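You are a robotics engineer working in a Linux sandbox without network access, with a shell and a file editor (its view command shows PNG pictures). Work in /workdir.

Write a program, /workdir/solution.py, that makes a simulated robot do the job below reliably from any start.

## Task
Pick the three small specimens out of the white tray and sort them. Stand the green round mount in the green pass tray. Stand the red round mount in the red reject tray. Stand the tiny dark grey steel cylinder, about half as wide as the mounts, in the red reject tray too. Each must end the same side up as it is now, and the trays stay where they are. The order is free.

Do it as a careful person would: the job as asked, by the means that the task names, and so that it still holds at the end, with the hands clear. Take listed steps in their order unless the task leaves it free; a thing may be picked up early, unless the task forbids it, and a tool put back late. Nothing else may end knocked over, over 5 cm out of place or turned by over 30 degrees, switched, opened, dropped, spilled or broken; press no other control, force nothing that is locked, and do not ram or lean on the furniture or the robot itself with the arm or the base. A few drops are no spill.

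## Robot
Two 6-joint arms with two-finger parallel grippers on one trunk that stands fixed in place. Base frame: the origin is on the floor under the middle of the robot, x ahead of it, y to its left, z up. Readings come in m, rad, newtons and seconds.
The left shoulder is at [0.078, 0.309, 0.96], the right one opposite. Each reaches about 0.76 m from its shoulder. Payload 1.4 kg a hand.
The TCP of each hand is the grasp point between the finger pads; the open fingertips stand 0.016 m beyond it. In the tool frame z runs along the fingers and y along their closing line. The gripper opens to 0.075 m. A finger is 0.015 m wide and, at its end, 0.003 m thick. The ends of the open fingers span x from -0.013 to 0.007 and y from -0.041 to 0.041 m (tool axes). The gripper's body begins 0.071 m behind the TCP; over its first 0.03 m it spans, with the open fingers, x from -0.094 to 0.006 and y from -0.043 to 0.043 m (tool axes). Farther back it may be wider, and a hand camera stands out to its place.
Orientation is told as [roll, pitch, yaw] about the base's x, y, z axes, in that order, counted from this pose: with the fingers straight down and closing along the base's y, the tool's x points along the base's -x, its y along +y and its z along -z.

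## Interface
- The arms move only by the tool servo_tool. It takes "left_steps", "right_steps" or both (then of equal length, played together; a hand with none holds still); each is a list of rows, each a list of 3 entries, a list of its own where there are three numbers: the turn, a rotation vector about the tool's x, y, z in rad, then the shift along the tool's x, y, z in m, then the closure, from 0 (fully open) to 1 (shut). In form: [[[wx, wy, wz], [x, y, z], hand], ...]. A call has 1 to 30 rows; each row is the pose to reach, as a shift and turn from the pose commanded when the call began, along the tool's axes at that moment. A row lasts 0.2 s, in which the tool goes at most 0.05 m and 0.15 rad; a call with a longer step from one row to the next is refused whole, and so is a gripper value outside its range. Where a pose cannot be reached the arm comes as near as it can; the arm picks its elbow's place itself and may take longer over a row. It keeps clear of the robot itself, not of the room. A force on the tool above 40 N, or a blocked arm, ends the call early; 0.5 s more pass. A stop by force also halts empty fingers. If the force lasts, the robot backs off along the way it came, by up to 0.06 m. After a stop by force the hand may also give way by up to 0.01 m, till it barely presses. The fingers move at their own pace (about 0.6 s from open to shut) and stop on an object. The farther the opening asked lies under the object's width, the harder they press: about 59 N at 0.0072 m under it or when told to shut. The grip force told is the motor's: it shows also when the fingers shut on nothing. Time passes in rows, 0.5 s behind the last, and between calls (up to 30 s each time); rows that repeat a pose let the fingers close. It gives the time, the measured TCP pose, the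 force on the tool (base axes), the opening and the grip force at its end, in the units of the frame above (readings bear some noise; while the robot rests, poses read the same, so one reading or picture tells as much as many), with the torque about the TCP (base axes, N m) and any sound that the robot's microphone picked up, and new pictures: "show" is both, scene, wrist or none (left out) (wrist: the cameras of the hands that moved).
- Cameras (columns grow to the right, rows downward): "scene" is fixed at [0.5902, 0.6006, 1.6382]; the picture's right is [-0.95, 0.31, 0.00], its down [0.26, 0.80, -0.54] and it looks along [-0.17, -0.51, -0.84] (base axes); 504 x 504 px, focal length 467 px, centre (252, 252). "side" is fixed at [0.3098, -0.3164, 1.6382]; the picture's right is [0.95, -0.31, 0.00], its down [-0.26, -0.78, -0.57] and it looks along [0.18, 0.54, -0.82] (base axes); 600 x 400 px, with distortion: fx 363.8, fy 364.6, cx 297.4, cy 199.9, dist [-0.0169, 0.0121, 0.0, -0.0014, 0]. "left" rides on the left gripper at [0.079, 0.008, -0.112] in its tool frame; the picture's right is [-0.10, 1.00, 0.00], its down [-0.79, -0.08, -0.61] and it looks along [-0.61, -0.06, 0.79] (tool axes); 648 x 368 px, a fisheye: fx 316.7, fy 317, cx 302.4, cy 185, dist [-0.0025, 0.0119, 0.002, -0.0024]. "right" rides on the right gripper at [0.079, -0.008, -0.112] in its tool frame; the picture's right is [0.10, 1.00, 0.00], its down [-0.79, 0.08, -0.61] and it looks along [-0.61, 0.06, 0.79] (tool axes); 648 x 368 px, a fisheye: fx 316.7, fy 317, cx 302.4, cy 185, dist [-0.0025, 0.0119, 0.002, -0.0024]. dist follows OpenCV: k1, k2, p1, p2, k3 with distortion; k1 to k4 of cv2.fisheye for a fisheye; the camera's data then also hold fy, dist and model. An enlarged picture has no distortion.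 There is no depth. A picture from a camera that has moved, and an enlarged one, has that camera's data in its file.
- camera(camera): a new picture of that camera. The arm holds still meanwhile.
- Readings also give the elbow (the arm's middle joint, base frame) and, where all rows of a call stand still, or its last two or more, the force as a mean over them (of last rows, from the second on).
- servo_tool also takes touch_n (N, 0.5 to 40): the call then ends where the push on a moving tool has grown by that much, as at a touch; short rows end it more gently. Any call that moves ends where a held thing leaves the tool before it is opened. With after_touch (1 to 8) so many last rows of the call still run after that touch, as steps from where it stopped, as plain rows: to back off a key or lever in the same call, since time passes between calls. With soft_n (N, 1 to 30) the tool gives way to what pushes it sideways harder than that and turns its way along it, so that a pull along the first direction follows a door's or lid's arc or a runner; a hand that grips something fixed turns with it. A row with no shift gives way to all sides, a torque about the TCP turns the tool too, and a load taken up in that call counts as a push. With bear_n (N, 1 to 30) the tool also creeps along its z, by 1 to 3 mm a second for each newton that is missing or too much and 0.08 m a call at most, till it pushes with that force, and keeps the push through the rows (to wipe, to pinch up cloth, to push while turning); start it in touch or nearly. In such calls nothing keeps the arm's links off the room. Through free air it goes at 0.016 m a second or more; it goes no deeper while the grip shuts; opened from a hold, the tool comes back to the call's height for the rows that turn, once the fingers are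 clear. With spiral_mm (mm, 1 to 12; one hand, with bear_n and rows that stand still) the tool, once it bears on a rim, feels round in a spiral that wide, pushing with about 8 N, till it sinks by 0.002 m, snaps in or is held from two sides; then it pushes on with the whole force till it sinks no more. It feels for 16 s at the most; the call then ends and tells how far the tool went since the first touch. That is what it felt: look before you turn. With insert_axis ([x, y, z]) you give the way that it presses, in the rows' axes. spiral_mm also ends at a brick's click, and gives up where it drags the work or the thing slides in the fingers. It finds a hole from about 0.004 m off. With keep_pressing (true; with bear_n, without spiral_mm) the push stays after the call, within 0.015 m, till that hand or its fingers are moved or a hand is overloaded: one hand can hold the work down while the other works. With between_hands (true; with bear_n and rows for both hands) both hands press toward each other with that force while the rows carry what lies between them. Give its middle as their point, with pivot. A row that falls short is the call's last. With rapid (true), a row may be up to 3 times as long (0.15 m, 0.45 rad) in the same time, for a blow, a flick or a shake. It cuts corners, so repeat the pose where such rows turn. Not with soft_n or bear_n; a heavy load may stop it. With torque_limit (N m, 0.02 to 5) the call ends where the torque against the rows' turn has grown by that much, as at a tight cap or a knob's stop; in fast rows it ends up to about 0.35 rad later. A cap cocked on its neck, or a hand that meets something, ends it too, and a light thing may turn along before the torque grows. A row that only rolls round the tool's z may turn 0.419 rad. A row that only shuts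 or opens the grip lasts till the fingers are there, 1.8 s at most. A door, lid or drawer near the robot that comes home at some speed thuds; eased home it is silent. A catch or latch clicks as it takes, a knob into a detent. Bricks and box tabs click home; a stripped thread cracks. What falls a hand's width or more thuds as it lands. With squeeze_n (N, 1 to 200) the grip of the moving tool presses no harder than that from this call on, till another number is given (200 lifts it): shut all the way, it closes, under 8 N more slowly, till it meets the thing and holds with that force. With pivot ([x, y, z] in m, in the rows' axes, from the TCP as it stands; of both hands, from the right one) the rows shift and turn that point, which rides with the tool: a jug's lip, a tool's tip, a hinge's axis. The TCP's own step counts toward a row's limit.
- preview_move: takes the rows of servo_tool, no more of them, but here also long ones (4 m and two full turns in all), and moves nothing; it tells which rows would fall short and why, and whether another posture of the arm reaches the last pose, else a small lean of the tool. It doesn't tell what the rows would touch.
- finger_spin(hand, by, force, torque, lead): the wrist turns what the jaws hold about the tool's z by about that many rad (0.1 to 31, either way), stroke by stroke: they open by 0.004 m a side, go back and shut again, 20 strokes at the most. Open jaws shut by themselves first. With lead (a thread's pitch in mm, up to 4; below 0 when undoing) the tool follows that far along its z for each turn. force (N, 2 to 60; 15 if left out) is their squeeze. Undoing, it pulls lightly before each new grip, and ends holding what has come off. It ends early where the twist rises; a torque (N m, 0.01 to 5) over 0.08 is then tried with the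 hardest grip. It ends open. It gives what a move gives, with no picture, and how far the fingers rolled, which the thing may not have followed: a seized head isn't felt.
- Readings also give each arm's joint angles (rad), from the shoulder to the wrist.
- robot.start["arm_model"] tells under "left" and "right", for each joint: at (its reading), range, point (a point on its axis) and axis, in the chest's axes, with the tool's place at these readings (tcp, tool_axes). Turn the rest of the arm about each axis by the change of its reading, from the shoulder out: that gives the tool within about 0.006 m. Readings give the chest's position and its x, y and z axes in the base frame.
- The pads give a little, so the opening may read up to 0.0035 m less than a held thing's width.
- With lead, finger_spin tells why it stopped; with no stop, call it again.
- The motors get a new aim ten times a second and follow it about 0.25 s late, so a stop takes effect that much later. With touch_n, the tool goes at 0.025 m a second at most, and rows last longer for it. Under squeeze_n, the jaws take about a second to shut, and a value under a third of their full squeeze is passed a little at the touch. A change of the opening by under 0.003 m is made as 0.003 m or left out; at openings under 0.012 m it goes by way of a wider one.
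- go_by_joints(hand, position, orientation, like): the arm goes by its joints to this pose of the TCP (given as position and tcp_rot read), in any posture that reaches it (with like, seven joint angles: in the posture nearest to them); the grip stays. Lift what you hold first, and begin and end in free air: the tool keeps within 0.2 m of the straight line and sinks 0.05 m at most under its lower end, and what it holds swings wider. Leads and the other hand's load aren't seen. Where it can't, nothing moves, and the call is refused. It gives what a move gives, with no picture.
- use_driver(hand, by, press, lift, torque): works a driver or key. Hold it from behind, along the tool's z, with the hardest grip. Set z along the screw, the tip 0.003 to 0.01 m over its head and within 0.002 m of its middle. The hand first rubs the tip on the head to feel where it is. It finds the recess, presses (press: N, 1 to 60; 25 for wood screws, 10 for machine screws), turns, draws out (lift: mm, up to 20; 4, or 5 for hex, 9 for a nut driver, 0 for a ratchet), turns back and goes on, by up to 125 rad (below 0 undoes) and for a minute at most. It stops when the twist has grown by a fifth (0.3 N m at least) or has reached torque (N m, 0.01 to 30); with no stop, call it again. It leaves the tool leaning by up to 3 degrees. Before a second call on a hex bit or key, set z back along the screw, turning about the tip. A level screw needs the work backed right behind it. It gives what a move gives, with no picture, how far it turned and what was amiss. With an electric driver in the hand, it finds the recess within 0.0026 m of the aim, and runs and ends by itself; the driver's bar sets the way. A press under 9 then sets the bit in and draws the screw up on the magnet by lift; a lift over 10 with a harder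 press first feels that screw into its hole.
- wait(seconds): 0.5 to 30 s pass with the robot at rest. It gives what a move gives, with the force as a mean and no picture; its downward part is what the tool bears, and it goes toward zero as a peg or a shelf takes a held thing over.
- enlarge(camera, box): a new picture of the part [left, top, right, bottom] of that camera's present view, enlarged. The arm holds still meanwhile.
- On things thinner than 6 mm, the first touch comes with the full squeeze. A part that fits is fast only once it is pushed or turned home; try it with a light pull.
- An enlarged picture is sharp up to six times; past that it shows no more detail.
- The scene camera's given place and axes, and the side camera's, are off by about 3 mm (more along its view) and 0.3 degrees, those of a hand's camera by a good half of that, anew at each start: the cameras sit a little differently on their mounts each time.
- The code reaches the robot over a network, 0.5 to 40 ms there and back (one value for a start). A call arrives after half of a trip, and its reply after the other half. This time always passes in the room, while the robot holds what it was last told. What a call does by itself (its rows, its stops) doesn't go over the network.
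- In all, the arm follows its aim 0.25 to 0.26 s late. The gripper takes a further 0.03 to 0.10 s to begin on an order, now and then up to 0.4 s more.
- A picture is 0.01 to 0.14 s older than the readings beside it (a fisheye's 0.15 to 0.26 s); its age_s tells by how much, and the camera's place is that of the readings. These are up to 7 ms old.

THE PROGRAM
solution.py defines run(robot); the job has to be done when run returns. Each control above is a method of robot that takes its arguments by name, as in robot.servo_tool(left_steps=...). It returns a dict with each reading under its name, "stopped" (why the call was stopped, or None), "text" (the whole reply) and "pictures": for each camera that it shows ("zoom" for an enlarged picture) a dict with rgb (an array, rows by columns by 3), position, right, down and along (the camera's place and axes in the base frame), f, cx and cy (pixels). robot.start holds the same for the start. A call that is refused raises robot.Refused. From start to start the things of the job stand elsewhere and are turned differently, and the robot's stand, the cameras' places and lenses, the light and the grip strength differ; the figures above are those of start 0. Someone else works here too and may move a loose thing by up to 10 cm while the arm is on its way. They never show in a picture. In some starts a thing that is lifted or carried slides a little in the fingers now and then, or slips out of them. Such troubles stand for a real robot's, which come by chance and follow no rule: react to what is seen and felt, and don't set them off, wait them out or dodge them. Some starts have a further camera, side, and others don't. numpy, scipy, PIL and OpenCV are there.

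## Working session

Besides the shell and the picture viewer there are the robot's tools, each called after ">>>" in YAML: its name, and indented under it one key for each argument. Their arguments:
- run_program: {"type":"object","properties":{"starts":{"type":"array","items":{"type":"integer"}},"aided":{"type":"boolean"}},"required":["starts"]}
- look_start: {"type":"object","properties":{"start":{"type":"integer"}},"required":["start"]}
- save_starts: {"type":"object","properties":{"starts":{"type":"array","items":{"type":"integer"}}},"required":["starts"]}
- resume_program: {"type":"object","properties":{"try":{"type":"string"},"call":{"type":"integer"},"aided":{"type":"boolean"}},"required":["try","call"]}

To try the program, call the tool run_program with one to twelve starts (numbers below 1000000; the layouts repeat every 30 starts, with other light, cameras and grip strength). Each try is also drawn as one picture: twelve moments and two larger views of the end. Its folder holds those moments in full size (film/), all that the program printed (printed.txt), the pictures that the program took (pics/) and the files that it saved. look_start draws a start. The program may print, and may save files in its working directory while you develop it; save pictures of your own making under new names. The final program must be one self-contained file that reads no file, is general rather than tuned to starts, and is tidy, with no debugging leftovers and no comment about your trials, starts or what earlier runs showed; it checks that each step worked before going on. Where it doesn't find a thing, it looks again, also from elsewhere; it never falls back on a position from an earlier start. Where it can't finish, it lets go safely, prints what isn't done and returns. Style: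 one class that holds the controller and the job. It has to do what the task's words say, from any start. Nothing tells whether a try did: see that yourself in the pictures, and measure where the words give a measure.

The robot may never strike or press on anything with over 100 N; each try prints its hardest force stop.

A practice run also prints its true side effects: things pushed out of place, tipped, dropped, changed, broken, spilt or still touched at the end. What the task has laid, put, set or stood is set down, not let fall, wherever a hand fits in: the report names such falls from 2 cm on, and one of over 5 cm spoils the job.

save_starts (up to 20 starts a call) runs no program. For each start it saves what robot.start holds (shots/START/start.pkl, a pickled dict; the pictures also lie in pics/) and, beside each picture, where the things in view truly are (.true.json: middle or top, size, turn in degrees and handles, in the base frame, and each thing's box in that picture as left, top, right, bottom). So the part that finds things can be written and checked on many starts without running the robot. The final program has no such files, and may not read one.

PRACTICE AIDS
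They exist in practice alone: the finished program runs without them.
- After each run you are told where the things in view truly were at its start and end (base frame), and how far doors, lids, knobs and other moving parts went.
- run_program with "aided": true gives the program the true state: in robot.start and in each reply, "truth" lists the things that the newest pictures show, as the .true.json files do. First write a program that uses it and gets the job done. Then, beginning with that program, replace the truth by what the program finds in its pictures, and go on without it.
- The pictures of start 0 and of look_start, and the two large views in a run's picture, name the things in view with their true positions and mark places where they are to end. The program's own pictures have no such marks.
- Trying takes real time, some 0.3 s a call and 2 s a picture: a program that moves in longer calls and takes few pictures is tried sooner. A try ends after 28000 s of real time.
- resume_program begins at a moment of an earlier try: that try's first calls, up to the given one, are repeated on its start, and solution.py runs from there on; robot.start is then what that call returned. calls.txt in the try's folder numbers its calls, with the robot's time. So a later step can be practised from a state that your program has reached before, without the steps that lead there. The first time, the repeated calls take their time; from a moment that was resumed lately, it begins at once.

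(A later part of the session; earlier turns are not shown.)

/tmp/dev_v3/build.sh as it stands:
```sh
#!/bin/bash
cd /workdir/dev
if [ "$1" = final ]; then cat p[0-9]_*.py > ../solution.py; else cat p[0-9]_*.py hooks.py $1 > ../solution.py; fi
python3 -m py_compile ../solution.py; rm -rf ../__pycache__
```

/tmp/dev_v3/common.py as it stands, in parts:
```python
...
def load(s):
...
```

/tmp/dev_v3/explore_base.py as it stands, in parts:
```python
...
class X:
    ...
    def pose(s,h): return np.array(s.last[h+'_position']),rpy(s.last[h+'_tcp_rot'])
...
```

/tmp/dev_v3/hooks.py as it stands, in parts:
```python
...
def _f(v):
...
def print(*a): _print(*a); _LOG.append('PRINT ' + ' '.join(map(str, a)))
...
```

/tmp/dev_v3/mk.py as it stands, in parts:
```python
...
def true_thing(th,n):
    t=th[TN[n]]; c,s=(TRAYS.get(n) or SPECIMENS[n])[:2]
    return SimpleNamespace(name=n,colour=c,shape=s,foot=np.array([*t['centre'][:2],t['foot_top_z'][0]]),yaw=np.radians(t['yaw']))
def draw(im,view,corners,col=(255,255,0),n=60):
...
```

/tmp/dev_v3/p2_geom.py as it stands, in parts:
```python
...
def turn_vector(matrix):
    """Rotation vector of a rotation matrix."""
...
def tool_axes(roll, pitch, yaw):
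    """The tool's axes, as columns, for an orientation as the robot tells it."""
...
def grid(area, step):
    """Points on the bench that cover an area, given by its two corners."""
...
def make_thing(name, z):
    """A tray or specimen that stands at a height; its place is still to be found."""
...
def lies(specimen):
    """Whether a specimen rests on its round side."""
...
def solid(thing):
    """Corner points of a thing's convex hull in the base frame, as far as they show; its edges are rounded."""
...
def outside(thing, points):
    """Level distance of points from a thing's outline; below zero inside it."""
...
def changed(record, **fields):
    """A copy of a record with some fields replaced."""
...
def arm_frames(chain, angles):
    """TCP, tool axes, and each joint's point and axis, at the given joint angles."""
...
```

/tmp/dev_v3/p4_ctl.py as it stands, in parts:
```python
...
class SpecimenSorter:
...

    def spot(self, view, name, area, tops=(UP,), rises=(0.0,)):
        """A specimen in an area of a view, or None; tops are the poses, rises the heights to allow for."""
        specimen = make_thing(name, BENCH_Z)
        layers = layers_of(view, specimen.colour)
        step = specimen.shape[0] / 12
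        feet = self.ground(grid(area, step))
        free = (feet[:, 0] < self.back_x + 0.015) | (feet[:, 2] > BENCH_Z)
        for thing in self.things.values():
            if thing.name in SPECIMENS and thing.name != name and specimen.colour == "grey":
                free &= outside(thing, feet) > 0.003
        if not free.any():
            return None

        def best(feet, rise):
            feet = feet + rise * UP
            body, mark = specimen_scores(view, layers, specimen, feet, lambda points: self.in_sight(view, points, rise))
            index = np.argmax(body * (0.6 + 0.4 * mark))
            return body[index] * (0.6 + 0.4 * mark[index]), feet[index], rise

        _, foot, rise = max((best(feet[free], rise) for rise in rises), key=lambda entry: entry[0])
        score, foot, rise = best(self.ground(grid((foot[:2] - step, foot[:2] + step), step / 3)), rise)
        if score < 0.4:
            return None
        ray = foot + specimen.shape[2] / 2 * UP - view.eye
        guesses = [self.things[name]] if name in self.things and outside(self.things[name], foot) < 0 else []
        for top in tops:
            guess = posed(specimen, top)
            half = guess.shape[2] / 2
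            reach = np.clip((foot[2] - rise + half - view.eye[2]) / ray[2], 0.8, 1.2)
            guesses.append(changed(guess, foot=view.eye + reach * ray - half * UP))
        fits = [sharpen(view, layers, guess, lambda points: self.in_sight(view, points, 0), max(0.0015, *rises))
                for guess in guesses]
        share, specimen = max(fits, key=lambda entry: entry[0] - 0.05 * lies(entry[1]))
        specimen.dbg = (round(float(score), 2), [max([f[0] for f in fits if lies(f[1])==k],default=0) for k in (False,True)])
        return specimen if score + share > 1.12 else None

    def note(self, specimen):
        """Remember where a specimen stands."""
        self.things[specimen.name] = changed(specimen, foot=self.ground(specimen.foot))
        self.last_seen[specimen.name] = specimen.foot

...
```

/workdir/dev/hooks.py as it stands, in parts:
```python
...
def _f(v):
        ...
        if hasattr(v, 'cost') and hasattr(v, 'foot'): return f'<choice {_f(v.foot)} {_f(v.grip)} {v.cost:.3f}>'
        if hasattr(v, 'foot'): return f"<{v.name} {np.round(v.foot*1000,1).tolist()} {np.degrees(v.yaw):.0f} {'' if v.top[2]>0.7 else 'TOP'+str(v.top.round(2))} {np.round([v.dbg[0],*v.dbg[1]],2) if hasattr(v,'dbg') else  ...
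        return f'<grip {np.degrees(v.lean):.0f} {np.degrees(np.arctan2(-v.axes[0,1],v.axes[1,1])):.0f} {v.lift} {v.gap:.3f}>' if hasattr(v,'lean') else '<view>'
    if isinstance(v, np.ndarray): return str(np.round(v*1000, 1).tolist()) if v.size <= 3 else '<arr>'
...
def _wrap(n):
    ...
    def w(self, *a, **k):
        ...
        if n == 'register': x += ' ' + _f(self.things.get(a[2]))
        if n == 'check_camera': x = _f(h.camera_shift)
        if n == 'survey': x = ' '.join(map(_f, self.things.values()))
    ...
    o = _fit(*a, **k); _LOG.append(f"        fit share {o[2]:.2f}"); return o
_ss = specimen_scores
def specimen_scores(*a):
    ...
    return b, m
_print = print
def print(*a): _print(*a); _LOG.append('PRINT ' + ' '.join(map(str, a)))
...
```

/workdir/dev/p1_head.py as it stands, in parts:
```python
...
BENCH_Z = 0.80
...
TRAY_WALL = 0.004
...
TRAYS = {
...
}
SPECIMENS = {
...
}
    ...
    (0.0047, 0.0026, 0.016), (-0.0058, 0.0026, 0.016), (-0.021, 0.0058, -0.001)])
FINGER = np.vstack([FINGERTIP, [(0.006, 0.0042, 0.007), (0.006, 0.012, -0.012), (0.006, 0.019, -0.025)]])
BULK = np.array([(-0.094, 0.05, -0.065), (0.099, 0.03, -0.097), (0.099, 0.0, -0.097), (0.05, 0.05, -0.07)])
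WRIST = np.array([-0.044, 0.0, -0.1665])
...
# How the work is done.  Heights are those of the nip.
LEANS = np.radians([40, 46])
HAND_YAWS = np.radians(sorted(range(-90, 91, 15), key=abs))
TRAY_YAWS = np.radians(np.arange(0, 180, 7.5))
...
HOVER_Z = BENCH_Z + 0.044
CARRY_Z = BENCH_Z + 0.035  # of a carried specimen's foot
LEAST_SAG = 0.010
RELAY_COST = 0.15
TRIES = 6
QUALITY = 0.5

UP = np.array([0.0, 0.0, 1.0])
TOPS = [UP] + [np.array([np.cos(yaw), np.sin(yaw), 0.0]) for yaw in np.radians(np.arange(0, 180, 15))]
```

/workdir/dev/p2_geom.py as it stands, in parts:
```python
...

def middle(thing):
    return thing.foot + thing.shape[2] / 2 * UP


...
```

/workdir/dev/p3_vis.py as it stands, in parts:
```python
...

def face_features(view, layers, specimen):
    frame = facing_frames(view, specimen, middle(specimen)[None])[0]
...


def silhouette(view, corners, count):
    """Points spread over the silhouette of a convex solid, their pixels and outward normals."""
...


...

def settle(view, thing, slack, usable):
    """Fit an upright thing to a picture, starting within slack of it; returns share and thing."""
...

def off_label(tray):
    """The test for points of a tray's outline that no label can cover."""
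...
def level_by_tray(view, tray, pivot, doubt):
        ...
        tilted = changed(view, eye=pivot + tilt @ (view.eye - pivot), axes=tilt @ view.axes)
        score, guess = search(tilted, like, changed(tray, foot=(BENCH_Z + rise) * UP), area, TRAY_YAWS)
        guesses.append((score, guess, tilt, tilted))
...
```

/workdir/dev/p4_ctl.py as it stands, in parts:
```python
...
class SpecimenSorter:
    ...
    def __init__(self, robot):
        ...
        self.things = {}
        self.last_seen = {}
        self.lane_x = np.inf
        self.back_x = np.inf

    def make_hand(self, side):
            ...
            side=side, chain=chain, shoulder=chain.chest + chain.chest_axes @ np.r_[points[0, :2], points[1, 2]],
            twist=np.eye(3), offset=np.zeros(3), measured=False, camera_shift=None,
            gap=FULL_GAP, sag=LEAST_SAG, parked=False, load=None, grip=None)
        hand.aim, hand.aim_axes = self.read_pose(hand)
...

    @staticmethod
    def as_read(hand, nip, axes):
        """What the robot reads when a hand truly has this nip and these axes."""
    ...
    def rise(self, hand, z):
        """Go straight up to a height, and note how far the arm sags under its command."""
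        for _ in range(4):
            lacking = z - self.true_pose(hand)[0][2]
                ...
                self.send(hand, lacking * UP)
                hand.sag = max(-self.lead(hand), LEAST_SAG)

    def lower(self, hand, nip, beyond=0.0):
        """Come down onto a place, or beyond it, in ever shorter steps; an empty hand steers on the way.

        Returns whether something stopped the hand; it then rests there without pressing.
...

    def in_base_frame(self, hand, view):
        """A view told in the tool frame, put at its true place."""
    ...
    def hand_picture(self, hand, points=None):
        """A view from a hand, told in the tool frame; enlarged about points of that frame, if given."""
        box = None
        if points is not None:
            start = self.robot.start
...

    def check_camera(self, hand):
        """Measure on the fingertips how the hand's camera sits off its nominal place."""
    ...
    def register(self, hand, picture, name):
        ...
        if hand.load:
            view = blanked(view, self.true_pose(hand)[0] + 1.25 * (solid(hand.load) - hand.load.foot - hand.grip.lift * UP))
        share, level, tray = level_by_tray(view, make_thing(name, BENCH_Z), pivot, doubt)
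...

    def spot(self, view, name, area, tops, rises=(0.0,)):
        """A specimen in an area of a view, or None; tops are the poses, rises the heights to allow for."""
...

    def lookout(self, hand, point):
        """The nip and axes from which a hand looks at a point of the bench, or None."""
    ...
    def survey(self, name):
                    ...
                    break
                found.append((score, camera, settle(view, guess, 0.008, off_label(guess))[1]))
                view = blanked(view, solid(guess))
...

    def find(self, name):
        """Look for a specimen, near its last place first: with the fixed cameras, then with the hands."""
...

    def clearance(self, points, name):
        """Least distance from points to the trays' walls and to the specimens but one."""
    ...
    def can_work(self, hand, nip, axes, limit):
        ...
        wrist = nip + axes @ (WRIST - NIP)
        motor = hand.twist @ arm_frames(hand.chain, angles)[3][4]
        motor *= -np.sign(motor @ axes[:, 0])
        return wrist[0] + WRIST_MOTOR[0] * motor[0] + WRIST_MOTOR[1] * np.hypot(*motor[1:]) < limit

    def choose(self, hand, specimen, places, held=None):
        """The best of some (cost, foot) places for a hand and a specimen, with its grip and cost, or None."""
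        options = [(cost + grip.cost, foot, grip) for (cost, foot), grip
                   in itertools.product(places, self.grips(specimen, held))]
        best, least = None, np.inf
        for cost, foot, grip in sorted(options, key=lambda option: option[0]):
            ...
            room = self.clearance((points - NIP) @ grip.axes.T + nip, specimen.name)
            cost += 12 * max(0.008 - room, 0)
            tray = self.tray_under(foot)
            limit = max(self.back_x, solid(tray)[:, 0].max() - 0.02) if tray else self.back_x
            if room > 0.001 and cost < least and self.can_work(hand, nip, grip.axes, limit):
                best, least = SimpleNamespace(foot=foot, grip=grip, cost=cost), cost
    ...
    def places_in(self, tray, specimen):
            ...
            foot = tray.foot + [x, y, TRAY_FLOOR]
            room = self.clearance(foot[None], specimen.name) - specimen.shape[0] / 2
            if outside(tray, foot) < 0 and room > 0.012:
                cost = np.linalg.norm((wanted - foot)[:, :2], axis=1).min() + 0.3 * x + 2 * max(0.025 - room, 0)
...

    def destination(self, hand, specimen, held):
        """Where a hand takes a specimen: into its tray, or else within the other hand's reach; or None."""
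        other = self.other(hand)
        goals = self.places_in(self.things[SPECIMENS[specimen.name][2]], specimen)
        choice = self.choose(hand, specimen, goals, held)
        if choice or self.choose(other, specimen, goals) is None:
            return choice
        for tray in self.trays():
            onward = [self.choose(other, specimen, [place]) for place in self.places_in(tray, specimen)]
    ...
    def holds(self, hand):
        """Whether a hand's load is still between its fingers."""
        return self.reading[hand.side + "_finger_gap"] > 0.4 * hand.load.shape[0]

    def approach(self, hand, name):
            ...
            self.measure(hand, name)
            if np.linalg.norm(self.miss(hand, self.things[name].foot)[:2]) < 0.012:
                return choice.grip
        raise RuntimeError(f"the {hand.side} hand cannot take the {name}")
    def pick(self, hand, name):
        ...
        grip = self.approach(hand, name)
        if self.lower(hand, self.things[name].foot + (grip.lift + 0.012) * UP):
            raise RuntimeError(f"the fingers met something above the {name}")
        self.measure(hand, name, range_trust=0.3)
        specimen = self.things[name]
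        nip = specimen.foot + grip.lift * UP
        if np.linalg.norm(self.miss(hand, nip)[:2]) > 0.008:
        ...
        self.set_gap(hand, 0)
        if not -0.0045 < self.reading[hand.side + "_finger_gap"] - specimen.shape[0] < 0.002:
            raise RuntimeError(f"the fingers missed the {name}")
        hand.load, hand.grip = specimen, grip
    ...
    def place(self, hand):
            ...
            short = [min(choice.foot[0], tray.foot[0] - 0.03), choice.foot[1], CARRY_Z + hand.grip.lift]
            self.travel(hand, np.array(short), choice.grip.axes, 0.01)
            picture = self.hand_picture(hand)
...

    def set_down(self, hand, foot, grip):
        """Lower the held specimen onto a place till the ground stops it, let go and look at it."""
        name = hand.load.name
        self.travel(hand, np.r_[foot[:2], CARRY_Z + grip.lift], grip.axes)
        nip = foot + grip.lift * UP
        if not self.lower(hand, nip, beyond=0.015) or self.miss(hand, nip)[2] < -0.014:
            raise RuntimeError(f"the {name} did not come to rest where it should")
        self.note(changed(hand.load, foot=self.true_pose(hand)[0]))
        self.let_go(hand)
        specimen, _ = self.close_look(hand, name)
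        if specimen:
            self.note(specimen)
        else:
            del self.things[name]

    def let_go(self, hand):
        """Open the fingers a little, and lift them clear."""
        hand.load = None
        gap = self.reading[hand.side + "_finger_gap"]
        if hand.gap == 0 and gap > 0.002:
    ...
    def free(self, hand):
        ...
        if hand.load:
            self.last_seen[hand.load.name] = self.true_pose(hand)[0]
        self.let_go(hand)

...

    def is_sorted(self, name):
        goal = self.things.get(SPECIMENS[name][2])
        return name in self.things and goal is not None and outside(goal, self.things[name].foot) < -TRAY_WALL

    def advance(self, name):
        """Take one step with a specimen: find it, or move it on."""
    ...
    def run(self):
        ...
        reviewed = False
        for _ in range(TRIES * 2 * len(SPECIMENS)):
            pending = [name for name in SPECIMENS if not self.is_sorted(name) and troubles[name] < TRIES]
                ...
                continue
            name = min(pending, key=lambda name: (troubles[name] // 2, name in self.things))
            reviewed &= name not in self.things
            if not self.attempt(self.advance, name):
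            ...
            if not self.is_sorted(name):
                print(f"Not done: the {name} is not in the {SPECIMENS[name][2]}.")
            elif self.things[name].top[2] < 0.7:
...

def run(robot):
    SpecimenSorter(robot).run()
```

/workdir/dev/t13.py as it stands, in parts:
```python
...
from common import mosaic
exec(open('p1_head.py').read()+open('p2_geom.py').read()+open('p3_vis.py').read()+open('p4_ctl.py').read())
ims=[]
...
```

```bash
cd /workdir/dev; python3 - <<'E'
def sub(s,a,b,new):
    i=s.index(a); j=s.index(b,i); return s[:i]+new+s[j:]
def rep(s,a,b):
    assert s.count(a)==1,(a,s.count(a)); return s.replace(a,b)

s=open('p1_head.py').read()
s=rep(s,"QUALITY = 0.5\n","")
s=rep(s,'''FINGER = np.vstack([FINGERTIP, [(0.006, 0.0042, 0.007), (0.006, 0.012, -0.012), (0.006, 0.019, -0.025)]])
''','''FINGER = np.vstack([FINGERTIP, [(0.006, 0.0042, 0.007), (0.006, 0.012, -0.012), (0.006, 0.019, -0.025)],
                    np.linspace((-0.029, 0.008, -0.007), (-0.086, 0.02, -0.063), 8)])
''')
s=rep(s,"LEANS = np.radians([40, 46])\n","LEANS = np.radians([40, 46, 25])\nBACK_LEAN = np.radians(-28)\n")
s=rep(s,"TRAY_YAWS","BACK_YAWS = np.radians([-150, -135, -120, -105, -90, 90, 105, 120, 135, 150])\nTRAY_YAWS")
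s=rep(s,"TRIES = 6\n","TRIES = 6\nMOST_STEPS = 50\nLEAST_QUALITY = 0.56  # of a specimen's match with a picture\nSURE_QUALITY = 0.73\n")
open('p1_head.py','w').write(s)

s=open('p2_geom.py').read()
s=rep(s,'''def middle(thing):''','''def stands_right(specimen):
    """Whether a specimen has the same side up as at the start."""
    return specimen.top[2] > 0.7


def wrongness(top):
    """About how often a specimen has to be handled till its top side is up; a hand can raise the side it faces."""
    return 0.0 if top[2] > 0.7 else 2.5 if top[2] < -0.7 else 1.5 + 0.5 * top[0]


def middle(thing):''')
open('p2_geom.py','w').write(s)

s=open('p3_vis.py').read()
s=sub(s,"def face_features(","def silhouette(",'''def metal_side(view, layers, specimen):
    """Which way a specimen's bare metal face looks; a mount's other face is lettered, the cylinder's is dark."""
    frame = facing_frames(view, specimen, middle(specimen)[None])[0]
    points = np.vstack([ring(specimen, range(0, 360, 20), share, 1) for share in (0.1, 0.2, 0.3, 0.4)])
    lightness = np.min(layers[:3], axis=0)
    low, high = np.quantile(sample(lightness, project(view, middle(specimen) + points @ frame)), [0.15, 0.85])
    bare = low > np.nanquantile(lightness, 0.98) - 1.05 if specimen.colour == "grey" else high - low < 0.45
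    return frame[2] if bare else -frame[2]


''')
s=sub(s,"def settle(","def off_label(",'''def settle(view, tray):
    """A tray that is roughly found, fitted to a picture."""
    rotation, shift, _ = fit(view, likeness(view, tray.colour), [solid(tray)], tray.foot,
                             [1e-4, 1e-4, 0.3, 0.05, 0.05, 0.003], 0.008 / pixel_size(view, tray.foot), off_label(tray))
    return changed(tray, foot=tray.foot + shift, yaw=tray.yaw + turn_vector(rotation)[2])


''')
open('p3_vis.py','w').write(s)

s=open('p4_ctl.py').read()
s=rep(s,"settle(view, guess, 0.008, off_label(guess))[1]","settle(view, guess)")
s=rep(s,"        self.last_seen = {}\n","        self.last_seen = {}\n        self.metal_up = {}\n        self.upset = set()  # specimens that may have tipped over\n")
s=rep(s,'''            twist=np.eye(3), offset=np.zeros(3), measured=False, camera_shift=None,
''','''            motor_side=-np.sign(axes[4] @ chain.tool[:, 0]),
            camera=self.in_tool_frame(make_view(self.reading["pictures"][side]), side), camera_shift=None,
            twist=np.eye(3), offset=np.zeros(3), measured=False,
''')
s=rep(s,'''        """Go straight up to a height, and note how far the arm sags under its command."""
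''','''        """Go straight up to a height, note how far the arm sags under its command, and end a backward lean."""
''')
s=rep(s,'''                hand.sag = max(-self.lead(hand), LEAST_SAG)
''','''                hand.sag = max(-self.lead(hand), LEAST_SAG)
        nip, axes = self.true_pose(hand)
        if axes[2, 0] > 0.25:
            self.move(hand, nip, tool_axes(0, -LEANS.max(), 0), 0.01)
''')
s=sub(s,"    @staticmethod\n    def in_tool_frame","    def in_base_frame",'''    def in_tool_frame(self, view, side):
        """A hand camera's view with its place told in the tool frame."""
        axes = tool_axes(*self.reading[side + "_tcp_rot"])
        return changed(view, eye=axes.T @ (view.eye - self.reading[side + "_position"]), axes=axes.T @ view.axes)

''')
s=sub(s,"        box = None\n        if points","    def check_camera",'''        box = None if points is None else frame_box(hand.camera, points)
        return self.in_tool_frame(self.picture(hand.side, box), hand.side)

''')
s=rep(s,"1.25 * (solid(hand.load)","1.3 * (solid(hand.load)")
s=sub(s,"    def spot(","    def lookout(",'''    def spot(self, view, name, area, tops=(UP,), rises=(0.0,)):
        """A specimen in an area of a view, or None; tops are the poses, rises the heights to allow for."""
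        specimen = make_thing(name, BENCH_Z)
        layers = layers_of(view, specimen.colour)
        step = specimen.shape[0] / 12
        feet = self.ground(grid(area, step))
        free = (feet[:, 0] < self.back_x + 0.015) | (feet[:, 2] > BENCH_Z)
        for thing in self.things.values():
            if thing.name in SPECIMENS and thing.name != name and specimen.colour == "grey":
                free &= outside(thing, feet) > 0.003
        if not free.any():
            return None
        mark_weight = 0.4 * np.allclose(tops, UP)

        def best(guess, feet, rise):
            body, mark = specimen_scores(view, layers, guess, feet + rise * UP,
                                         lambda points: self.in_sight(view.eye, points, name, rise))
            scores = body * (1 - mark_weight + mark_weight * mark)
            return scores.max(), feet[scores.argmax()], rise

        fits = []
        for guess in (posed(specimen, top) for top in tops):
            _, foot, rise = max((best(guess, feet[free], rise) for rise in rises), key=lambda entry: entry[0])
            score, foot, rise = best(guess, self.ground(grid((foot[:2] - step, foot[:2] + step), step / 3)), rise)
            starts = [foot + rise * UP]
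            if name in self.things and outside(self.things[name], foot) < 0:
                starts.append(self.things[name].foot)
            for start in starts:
                share, fitted = sharpen(view, layers, changed(guess, foot=start),
                                        lambda points: self.in_sight(view.eye, points, name), max(0.0015, *rises))
                fits.append(changed(fitted, quality=(score + share) / 2))
        specimen = max(fits, key=lambda each: each.quality)
        return changed(specimen, metal=metal_side(view, layers, specimen)) if specimen.quality > LEAST_QUALITY else None

    def note(self, specimen):
        """Remember where a specimen rests."""
        self.things[specimen.name] = self.last_seen[specimen.name] = changed(specimen, foot=self.ground(specimen.foot))

    def take_stock(self, view, area, names):
        """Look for those of some specimens that surely stand, in an area of a view; returns the names of those seen."""
        seen = []
        for name in sorted(names, key=lambda name: SPECIMENS[name][0] == "grey"):
            specimen = name not in self.upset and self.spot(view, name, area)
            if specimen:
                self.note(specimen)
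                seen.append(name)
        return seen

    def can_see(self, hand, nip, axes, specimen):
        """Whether a hand's camera has a clear view of a specimen from a pose."""
        return self.in_sight(nip + axes @ (hand.camera.eye - NIP), middle(specimen)[None], specimen.name)[0]

    def close_look(self, hand, name):
        """A specimen under the hand as an enlarged picture shows it, or None; and the way of the look."""
        known = self.things[name]
        nip, axes = self.true_pose(hand)
        region = known.foot + np.array(list(itertools.product((-0.03, 0.03), (-0.035, 0.035), (0, 0.02))))
        view = self.in_base_frame(hand, self.hand_picture(hand, (region - nip) @ axes + NIP))
        tops = [np.sign(top @ known.top) * top for top in TOPS if abs(top @ known.top) > 0.9]
        specimen = self.spot(view, name, (known.foot[:2] - 0.02, known.foot[:2] + 0.02), tops, np.linspace(-0.009, 0.009, 7))
        return specimen, (known.foot - view.eye) / np.linalg.norm(known.foot - view.eye)

    def measure(self, hand, name, range_trust=1.0):
        """Correct a specimen's place, and the hand's height, by a close look."""
        specimen, ray = self.close_look(hand, name)
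        known = self.things.pop(name)
        if specimen is None:
            raise RuntimeError(f"the {name} is not where it was")
        specimen.foot = specimen.foot - (1 - range_trust) * ray * (ray @ (specimen.foot - known.foot))
        self.note(specimen)
        self.metal_up.setdefault(name, specimen.metal @ specimen.top > 0)
        hand.offset = hand.offset + self.things[name].foot - specimen.foot

''')
s=sub(s,"    def find(self, name):","    def clearance(",'''    def sightings(self, name, y, tops):
        """What looks like a specimen, from near some y outward: to the fixed cameras, or else to the hands."""
        seen = []
        for offset in 0.17 * np.array([0, -1, 1, -2, 2, -3, 3, -4, 4]):
            if abs(y + offset) < WORK_AREA[1][1] and not any(each.quality > SURE_QUALITY for each in seen):
                near = min(self.trays(), key=lambda tray: abs(tray.foot[1] - y - offset))
                area = self.around([near.foot[0], y + offset], 0.09)
                views = [self.fixed_picture(camera, (area[0] - 0.02, area[1] + 0.02)) for camera in self.fixed_cameras]
                seen += filter(None, [self.spot(view, name, area, tops) for view in views])
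        for tray, hand in itertools.product(sorted(self.trays(), key=lambda tray: abs(tray.foot[1] - y)), self.hands):
            if not seen and self.lookout(hand, tray.foot):
                view = self.look_at(hand, tray, tray.foot[1])
                seen += filter(None, [self.spot(view, name, self.around(tray.foot, 0.22), tops)])
        return seen

    def find(self, name):
        """Find a specimen and, if it may have tipped over, which way its top side looks."""
        for hand in self.hands:
            self.park(hand)
        last = self.last_seen.get(name, self.trays()[0])
        seen = self.sightings(name, last.foot[1], TOPS if name in self.upset else [UP])
        if not seen:
            self.upset.add(name)
            raise RuntimeError(f"the {name} cannot be found")
        specimen = max(seen, key=lambda each: each.quality)
        if lies(specimen) and abs(specimen.top @ last.top) > 0.7:
            specimen = posed(specimen, np.sign(specimen.top @ last.top) * specimen.top)
        elif name in self.upset and name in self.metal_up:
            specimen = posed(specimen, specimen.metal if self.metal_up[name] else -specimen.metal)
        self.note(specimen)

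    # ---- planning

    def grips(self, specimen):
        """The ways to take a specimen; a lying one is taken by its flanks or by its faces."""
        length, width, height, _ = specimen.shape
        lifts = (height / 4, 0.75 * min(length, height) - 0.003)
        grips = []
        for lean, yaw, lift, room in itertools.product(LEANS, HAND_YAWS, lifts, FINGER_ROOMS):
            askew = yaw - specimen.yaw
            if lies(specimen) and abs(np.sin(2 * askew)) > 0.3:
                continue
            across = width if abs(np.cos(askew)) > 0.7 else length
            axes = tool_axes(0, -lean, yaw)
            grip = SimpleNamespace(
                lean=lean, lift=lift, width=across, gap=across + 2 * room, axes=axes, arrival=axes, top=specimen.top,
                cost=0.03 * abs(yaw) + 0.3 * abs(lean - LEANS[0]) + 30 * lift * lift / height - 5 * room)
            if not stands_right(specimen):
                grip.cost += min(release.cost for release in self.releases(specimen, grip))
            grips.append(grip)
        return grips

    @staticmethod
    def releases(specimen, held):
        """The ways to set down a held specimen: as it was taken, or tipped over by a hand that leans back."""
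        diameter, _, thickness, _ = SPECIMENS[specimen.name][1]
        poses = [(held.lean, yaw) for yaw in HAND_YAWS]
        if held.lean == LEANS.max() and not stands_right(specimen):
            poses += [(BACK_LEAN, yaw) for yaw in BACK_YAWS]
        releases = []
        for lean, yaw in poses:
            axes = tool_axes(0, -lean, yaw)
            change = axes @ held.axes.T
            top = change @ specimen.top
            height = thickness * abs(top[2]) + diameter * np.hypot(*top[:2])
            releases.append(changed(
                held, lift=height / 2 - change[2, 2] * (specimen.shape[2] / 2 - held.lift), gap=held.width + 2 * max(FINGER_ROOMS),
                axes=axes, arrival=axes if lean > 0 else tool_axes(0, -held.lean, 0), top=top,
                cost=0.03 * abs(yaw) + wrongness(top)))
        return releases

''')
s=rep(s,'''        motor = hand.twist @ arm_frames(hand.chain, angles)[3][4]
        motor *= -np.sign(motor @ axes[:, 0])
''','''        motor = hand.motor_side * hand.twist @ arm_frames(hand.chain, angles)[3][4]
''')
s=rep(s,'''        options = [(cost + grip.cost, foot, grip) for (cost, foot), grip
                   in itertools.product(places, self.grips(specimen, held))]
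''','''        grips = self.releases(specimen, held) if held else self.grips(specimen)
        options = [(cost + grip.cost, foot, grip) for (cost, foot), grip in itertools.product(places, grips)]
''')
s=rep(s,'''            cost += 12 * max(0.008 - room, 0)
''','''            cost += 12 * max(0.008 - room, 0)
            if not held and not self.can_see(hand, nip + SECOND_LOOK * UP, grip.axes, specimen):
                cost += 0.05
''')
s=rep(s,"specimen.name) - specimen.shape[0] / 2\n","specimen.name) - specimen.shape[1] / 2\n")
s=sub(s,"    def destination(","        choice = self.choose(hand, specimen, goals, held)",'''    def destination(self, hand, specimen, held):
        """Where a hand takes a specimen, or None: where it can be righted, to its tray, or to the other hand."""
        other = self.other(hand)
        if not stands_right(specimen):
            return self.choose(hand, specimen, [(cost + 0.2 * np.linalg.norm(foot - specimen.foot), foot) for tray in self.trays()
                                                for cost, foot in self.places_in(tray, specimen)], held)
        goals = self.places_in(self.things[SPECIMENS[specimen.name][2]], specimen)
''')
s=rep(s,"> 0.4 * hand.load.shape[0]","> 0.4 * hand.grip.width")
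s=rep(s,'''            if np.linalg.norm(self.miss(hand, self.things[name].foot)[:2]) < 0.012:
''','''            seen = self.things[name]
            if np.linalg.norm(self.miss(hand, seen.foot)[:2]) < 0.012 and seen.top @ specimen.top > 0.9:
''')
s=rep(s,'''(grip.lift + 0.012) * UP):''','''(grip.lift + SECOND_LOOK) * UP):''')
s=rep(s,'''        self.measure(hand, name, range_trust=0.3)
        specimen = self.things[name]
''','''        if self.can_see(hand, *self.true_pose(hand), self.things[name]):
            self.measure(hand, name, range_trust=0.3)
        specimen = posed(self.things[name], grip.top)
''')
s=rep(s,'''_finger_gap"] - specimen.shape[0] < 0.002:
''','''_finger_gap"] - grip.width < 0.002:
            self.upset.add(name)
''')
s=rep(s,"self.travel(hand, np.array(short), choice.grip.axes, 0.01)","self.travel(hand, np.array(short), choice.grip.arrival, 0.01)")
s=sub(s,"    def set_down(","    def let_go(",'''    def set_down(self, hand, foot, grip):
        """Lower the held specimen onto a place till the ground stops it, let go and look at it."""
        name = hand.load.name
        self.travel(hand, np.r_[foot[:2], CARRY_Z + hand.grip.lift], grip.arrival)
        if grip.arrival is not grip.axes:
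            self.move(hand, np.r_[foot[:2], CARRY_Z + grip.lift], grip.axes, 0.005)
        nip = foot + grip.lift * UP
        if not self.lower(hand, nip, beyond=0.015) or self.miss(hand, nip)[2] < -0.014:
            raise RuntimeError(f"the {name} did not come to rest where it should")
        self.note(changed(posed(hand.load, grip.top), foot=self.true_pose(hand)[0]))
        self.let_go(hand)
        specimen = name not in self.upset and self.close_look(hand, name)[0]
        if specimen:
            self.note(specimen)
        else:
            self.upset.add(name)
            del self.things[name]

''')
s=rep(s,'''            self.last_seen[hand.load.name] = self.true_pose(hand)[0]
''','''            self.upset.add(hand.load.name)
            self.last_seen[hand.load.name] = changed(hand.load, foot=self.true_pose(hand)[0])
''')
s=sub(s,"    def is_sorted(","    def advance(",'''    def is_sorted(self, name):
        specimen, goal = self.things.get(name), self.things.get(SPECIMENS[name][2])
        return bool(specimen and goal) and stands_right(specimen) and outside(goal, specimen.foot) < -TRAY_WALL

''')
s=rep(s,"range(TRIES * 2 * len(SPECIMENS))","range(MOST_STEPS)")
s=rep(s,"name in self.things))\n            reviewed","name in self.things, name in self.upset))\n            reviewed")
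s=sub(s,'''                print(f"Not done: the {name} is not in''',"\n\ndef run(robot)",'''                print(f"Not done: the {name} is not seen standing in the {SPECIMENS[name][2]} with its top side up.")
''')
open('p4_ctl.py','w').write(s)
s=open('p1_head.py').read()
s=rep(s,"CARRY_Z =","SECOND_LOOK = 0.012  # above the place of the grasp\nCARRY_Z =")
open('p1_head.py','w').write(s)
h=open('hooks.py').read()
h=h.replace("{np.round([v.dbg[0],*v.dbg[1]],2) if hasattr(v,'dbg') else ''}","{getattr(v,'quality',0):.2f}")
h=h.replace("{v.lift} {v.gap:.3f}>","{v.lift:.4f} {v.gap:.3f}{\" BACK\" if v.arrival is not v.axes else \"\"}>")
h=h[:h.index("_ss = specimen_scores")]+h[h.index("_print = print"):]
h=h.replace("if n == 'check_camera'","if n == 'find': x = _f(self.things.get(a[0])) + str(self.metal_up)\n        if n == 'check_camera'")
open('hooks.py','w').write(h)
E
./build.sh; cat t17.py
```

```text
# plans on the saved layouts, with true positions
from common import *; from mk import *
import time,sys
for s in starts():
    d,th=load(s); S=SpecimenSorter(SimpleNamespace(start=d))
    for n in TN: S.things[n]=true_thing(th,n)
    w=S.things['white tray']; S.lane_x,S.back_x=w.foot[0],solid(w)[:,0].max()
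    for h in S.hands: h.parked=True; h.measured=True
    out=[]; t=time.time()
    for n in SPECIMENS:
        for _ in range(3):
            if S.is_sorted(n): break
            try: h=S.plan(S.things[n])
            except RuntimeError: out.append('FAIL'); break
            sp=S.things[n]; a=S.choose(h,sp,[(0,sp.foot)]); b=S.destination(h,sp,a.grip); h.parked=False; S.other(h).parked=True
            f=lambda c:f"{np.degrees(np.arctan2(-c.grip.axes[0,1],c.grip.axes[1,1])):.0f}/{arm_stretch(h.shoulder,*S.as_read(h,c.foot+c.grip.lift*UP,c.grip.axes))*1000:.0f}"
            out.append(f"{n[0]}{h.side[0].upper()}{np.degrees(a.grip.lean):.0f}{'h' if a.grip.lift>sp.shape[2]/3 else ''}:{f(a)}>{f(b)}"); S.things[n]=changed(sp,foot=b.foot)
    print(s,' '.join(out),f'{time.time()-t:.1f}s')
```

```bash
cd /workdir/dev; sed -i "s/yaw=np.radians(t\['yaw'\]))/yaw=np.radians(t['yaw']) if n in TRAYS else 0.0,top=UP)/" mk.py; python3 t17.py > /tmp/t17.txt & cat > t24.py <<'E'
# planning only: righting from random poses
from common import *; from mk import *
import time,sys
rng=np.random.default_rng(int(sys.argv[1]))
for s in starts():
    d,th=load(s); row=[]; t=time.time()
    for n in SPECIMENS:
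        S=SpecimenSorter(SimpleNamespace(start=d))
        for k in TRAYS: S.things[k]=true_thing(th,k)
        w=S.things['white tray']; S.lane_x,S.back_x=w.foot[0],solid(w)[:,0].max()
        for h in S.hands: h.parked=True; h.measured=True
        a=rng.integers(24)*np.pi/12; top=-UP if rng.random()<.5 else np.array([np.cos(a),np.sin(a),0])
        sp=posed(make_thing(n,0.8),top)
        while True:
            sp.foot=S.ground([S.lane_x+rng.uniform(-.045,.035),rng.uniform(S.things[SPECIMENS[n][2]].foot[1],w.foot[1]+.03),0])
            if S.clearance(sp.foot[None]+.002*UP,n)>sp.shape[1]/2 and min(abs(outside(t,sp.foot)+.002) for t in S.trays())>sp.shape[1]/2+.002: break
        S.note(sp); out=[n[0]+('D' if top[2] else f'{np.degrees(a):.0f}')+':']
        for _ in range(7):
            if S.is_sorted(n): break
            try: h=S.plan(S.things[n])
            except RuntimeError: out.append('FAIL'); break
            sp=S.things[n]; a=S.choose(h,sp,[(0,sp.foot)]); b=S.destination(h,sp,a.grip); h.parked=False; S.other(h).parked=True
            f=lambda c:f"{np.degrees(np.arctan2(-c.grip.axes[0,1],c.grip.axes[1,1])):.0f}"
            out.append(f"{h.side[0].upper()}{f(a)}{'^' if b.grip.arrival is not b.grip.axes else '>'}{f(b)}{S.tray_under(b.foot).name[0]}"); S.note(changed(posed(sp,b.grip.top),foot=b.foot))
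        else: out.append('LOOP')
        row.append(' '.join(out))
    print(s,' | '.join(row),f'{time.time()-t:.0f}s',flush=True)
E
python3 t24.py 0; wait; cat /tmp/t17.txt
```

```text
0 sD: L-0^90r L-0>-90r L-0^-105w L-0>-0r | r225: FAIL | g345: L-15>-90r L90^90r L-15>-30g 2s
1 sD: R-0^-90r R-0>90r R-0^120r | rD: R-0^-90r R-0>90r R-0^-90r | gD: R-0^-90r R-0>90r R-0^-90r R-0>-0g 5s
2 s180: L-0^-120w L-0>-15r | r225: L45^-135w L-0>-15r | gD: R-0^90r R-0>-75r R15^-105r R-0>-0g 8s
3 s240: L60>-0w L-0^-120w L-0>-0r | r90: R-0>90r L-0^-120w L-0>-0r | g105: L-75^-120w R45>-0g 3s
4 sD: R-0^-90r L-90^-120w L-0>-0r | rD: R-0^-90r L-90^-135w L-0>-0r | gD: R-0^-90r L-90^-135w R-0>-0g 9s
5 s195: L15^-120w L-0>-0r | r180: L-0^-120w L-0>-0r | gD: L-0^-105w L-15>75w L-15^-120w L-0>-0w R45>-0g 4s
6 s0: L-0>-90r R90^-90r | r165: L-15^-120w L-0>-0r | g60: FAIL 1s
7 sD: L-0^-105w L-15>75w L-15^-120w L-0>-0r | rD: L-0^-105w L-15>75w L-15^-120w L-0>-0r | g330: R60>-75g R15^120g 4s
8 s315: L45>-75w L15^-135w L-0>-45r | rD: R45^90r R90^105r | g180: L-0^-135w R-0>-0g 7s
9 sD: L-0^-105w L-15>75w L-15^120w L-0>-0r | rD: L-0^-105w L-15>75w L-15^-120w L-0>-0r | gD: L-0^-105w L-15>75w L-15^-120w L-0>-30g 5s
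10 sD: R-0^90r R90^105r | r75: R-15>75w L-15^-135w L-0>-15r | gD: R-0^90r R-0>-75r R15^105r R-45>-0g 7s
11 s345: R75>-75r R15^105r | rD: R-0^90r R90^90r | g315: R45>-75r R15^90r R-0>-0g 5s
12 s30: L-60>75w L-15^-120w L-0>-0r | r15: L-75>75w L-15^-120w L-0>-0r | gD: R45^90g R90^120g 3s
13 s15: FAIL | r345: L75>-75w L15^-120w L-0>-0r | gD: L-0^-105w L-15>75w L-15^-120w L-0>-0g 2s
14 s90: R-0>75w R-15^105r | r285: L15>-90r R-0^105r | gD: R-0^90r R-0>-75r R15^105r R-0>-0g 6s
15 s255: FAIL | r270: L90^-120w L-0>-0r | g180: FAIL 0s
16 sD: L45^90r R90^135g R15>-0r | r105: L15>75w L-15^-120w L-0>-0r | gD: L-45^-90r L-0>75r L-15^-120r L-0>-30g 6s
17 sD: L-0^105w L15>-75w L15^105w L-0>-0r | rD: L-0^105w L15>-75w L15^-120w L-0>-0r | g30: R-60>75g R-15^-105g 4s
18 s45: L-45>75w L-15^-120w L-0>-0r | rD: L-0^-105w L-15>75w L-15^-120w L-0>-0r | g75: L-15>75w L-15^-120w L-0>-0g 2s
19 sD: L15^-105w L-15>75w L-15^120w L-0>-0r | r90: L-0>75w L-15^120w L-0>-0r | g345: L-15>-75w L15>-75w L15^120w L-0>-0g 3s
0 sL40:-0/356>-0/316 rL40:-0/411>-0/365 gL40:-45/452>-30/478 0.2s
1 sR40:-0/469>-0/341 rR46:15/497>-0/363 gR46:45/478>-0/333 1.3s
2 sR40:-0/404>-0/292 rR40:-0/472>-0/339 gR40:45/437>-0/341 0.7s
3 sL40:-0/344>-0/433 rL40:-0/367>-0/446 gL40:-45/329>-0/349 gR46:30/477>-0/304 1.6s
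4 sL40:-0/377>-0/465 rL40:-0/377>-15/478 gR40:45/435>-0/338 0.6s
5 sL40:-0/324>-0/392 rL40:-0/355>-0/435 gL40:-45/337>-0/321 gR46:45/502>-0/368 1.2s
6 sL40:-0/313>-0/395 rL40:-0/329>-0/442 gR46:45/487>-0/287 0.9s
7 sL40:-0/263>-0/372 rL40:-0/301>-0/413 gL40:-45/307>-45/485 0.3s
8 sR40:-0/385>-0/270 rR40:-0/453>-0/314 gR40:-0/463>-0/355 0.7s
9 sL40:-0/305>-0/367 rL40:-0/349>-0/366 gL40:-45/361>-30/478 0.2s
10 sR40:-0/397>-0/278 rR40:-0/465>-0/330 gR40:-0/477>-0/311 0.6s
11 sR40:-0/370>-0/246 rR40:-0/437>-0/298 gR40:-0/446>-0/263 0.6s
12 sL40:-0/262>-0/336 rL40:-0/301>-0/313 gL40:-45/309>-45/497 0.3s
13 sL40:-0/256>-0/304 rL40:-0/301>-0/344 gL40:-45/323>-0/432 0.2s
14 sR40:-0/402>-0/302 rR40:-0/469>-0/285 gR40:45/434>-0/279 0.7s
15 sL40:-0/303>-0/371 rL40:-0/352>-0/409 gL40:-45/379>-15/474 0.2s
16 sL40:-0/255>-0/306 rL40:-0/302>-0/310 gL40:-45/331>-30/465 0.2s
17 sL40:-0/379>-0/433 rL40:-0/409>-0/471 gL40:-45/380>-45/509 0.3s
18 sL40:-0/304>-0/343 rL40:-0/350>-0/366 gL40:-45/368>-0/472 0.2s
19 sL40:-0/305>-0/329 rL40:-0/359>-0/353 gL40:-45/399>-0/414 0.2s
```

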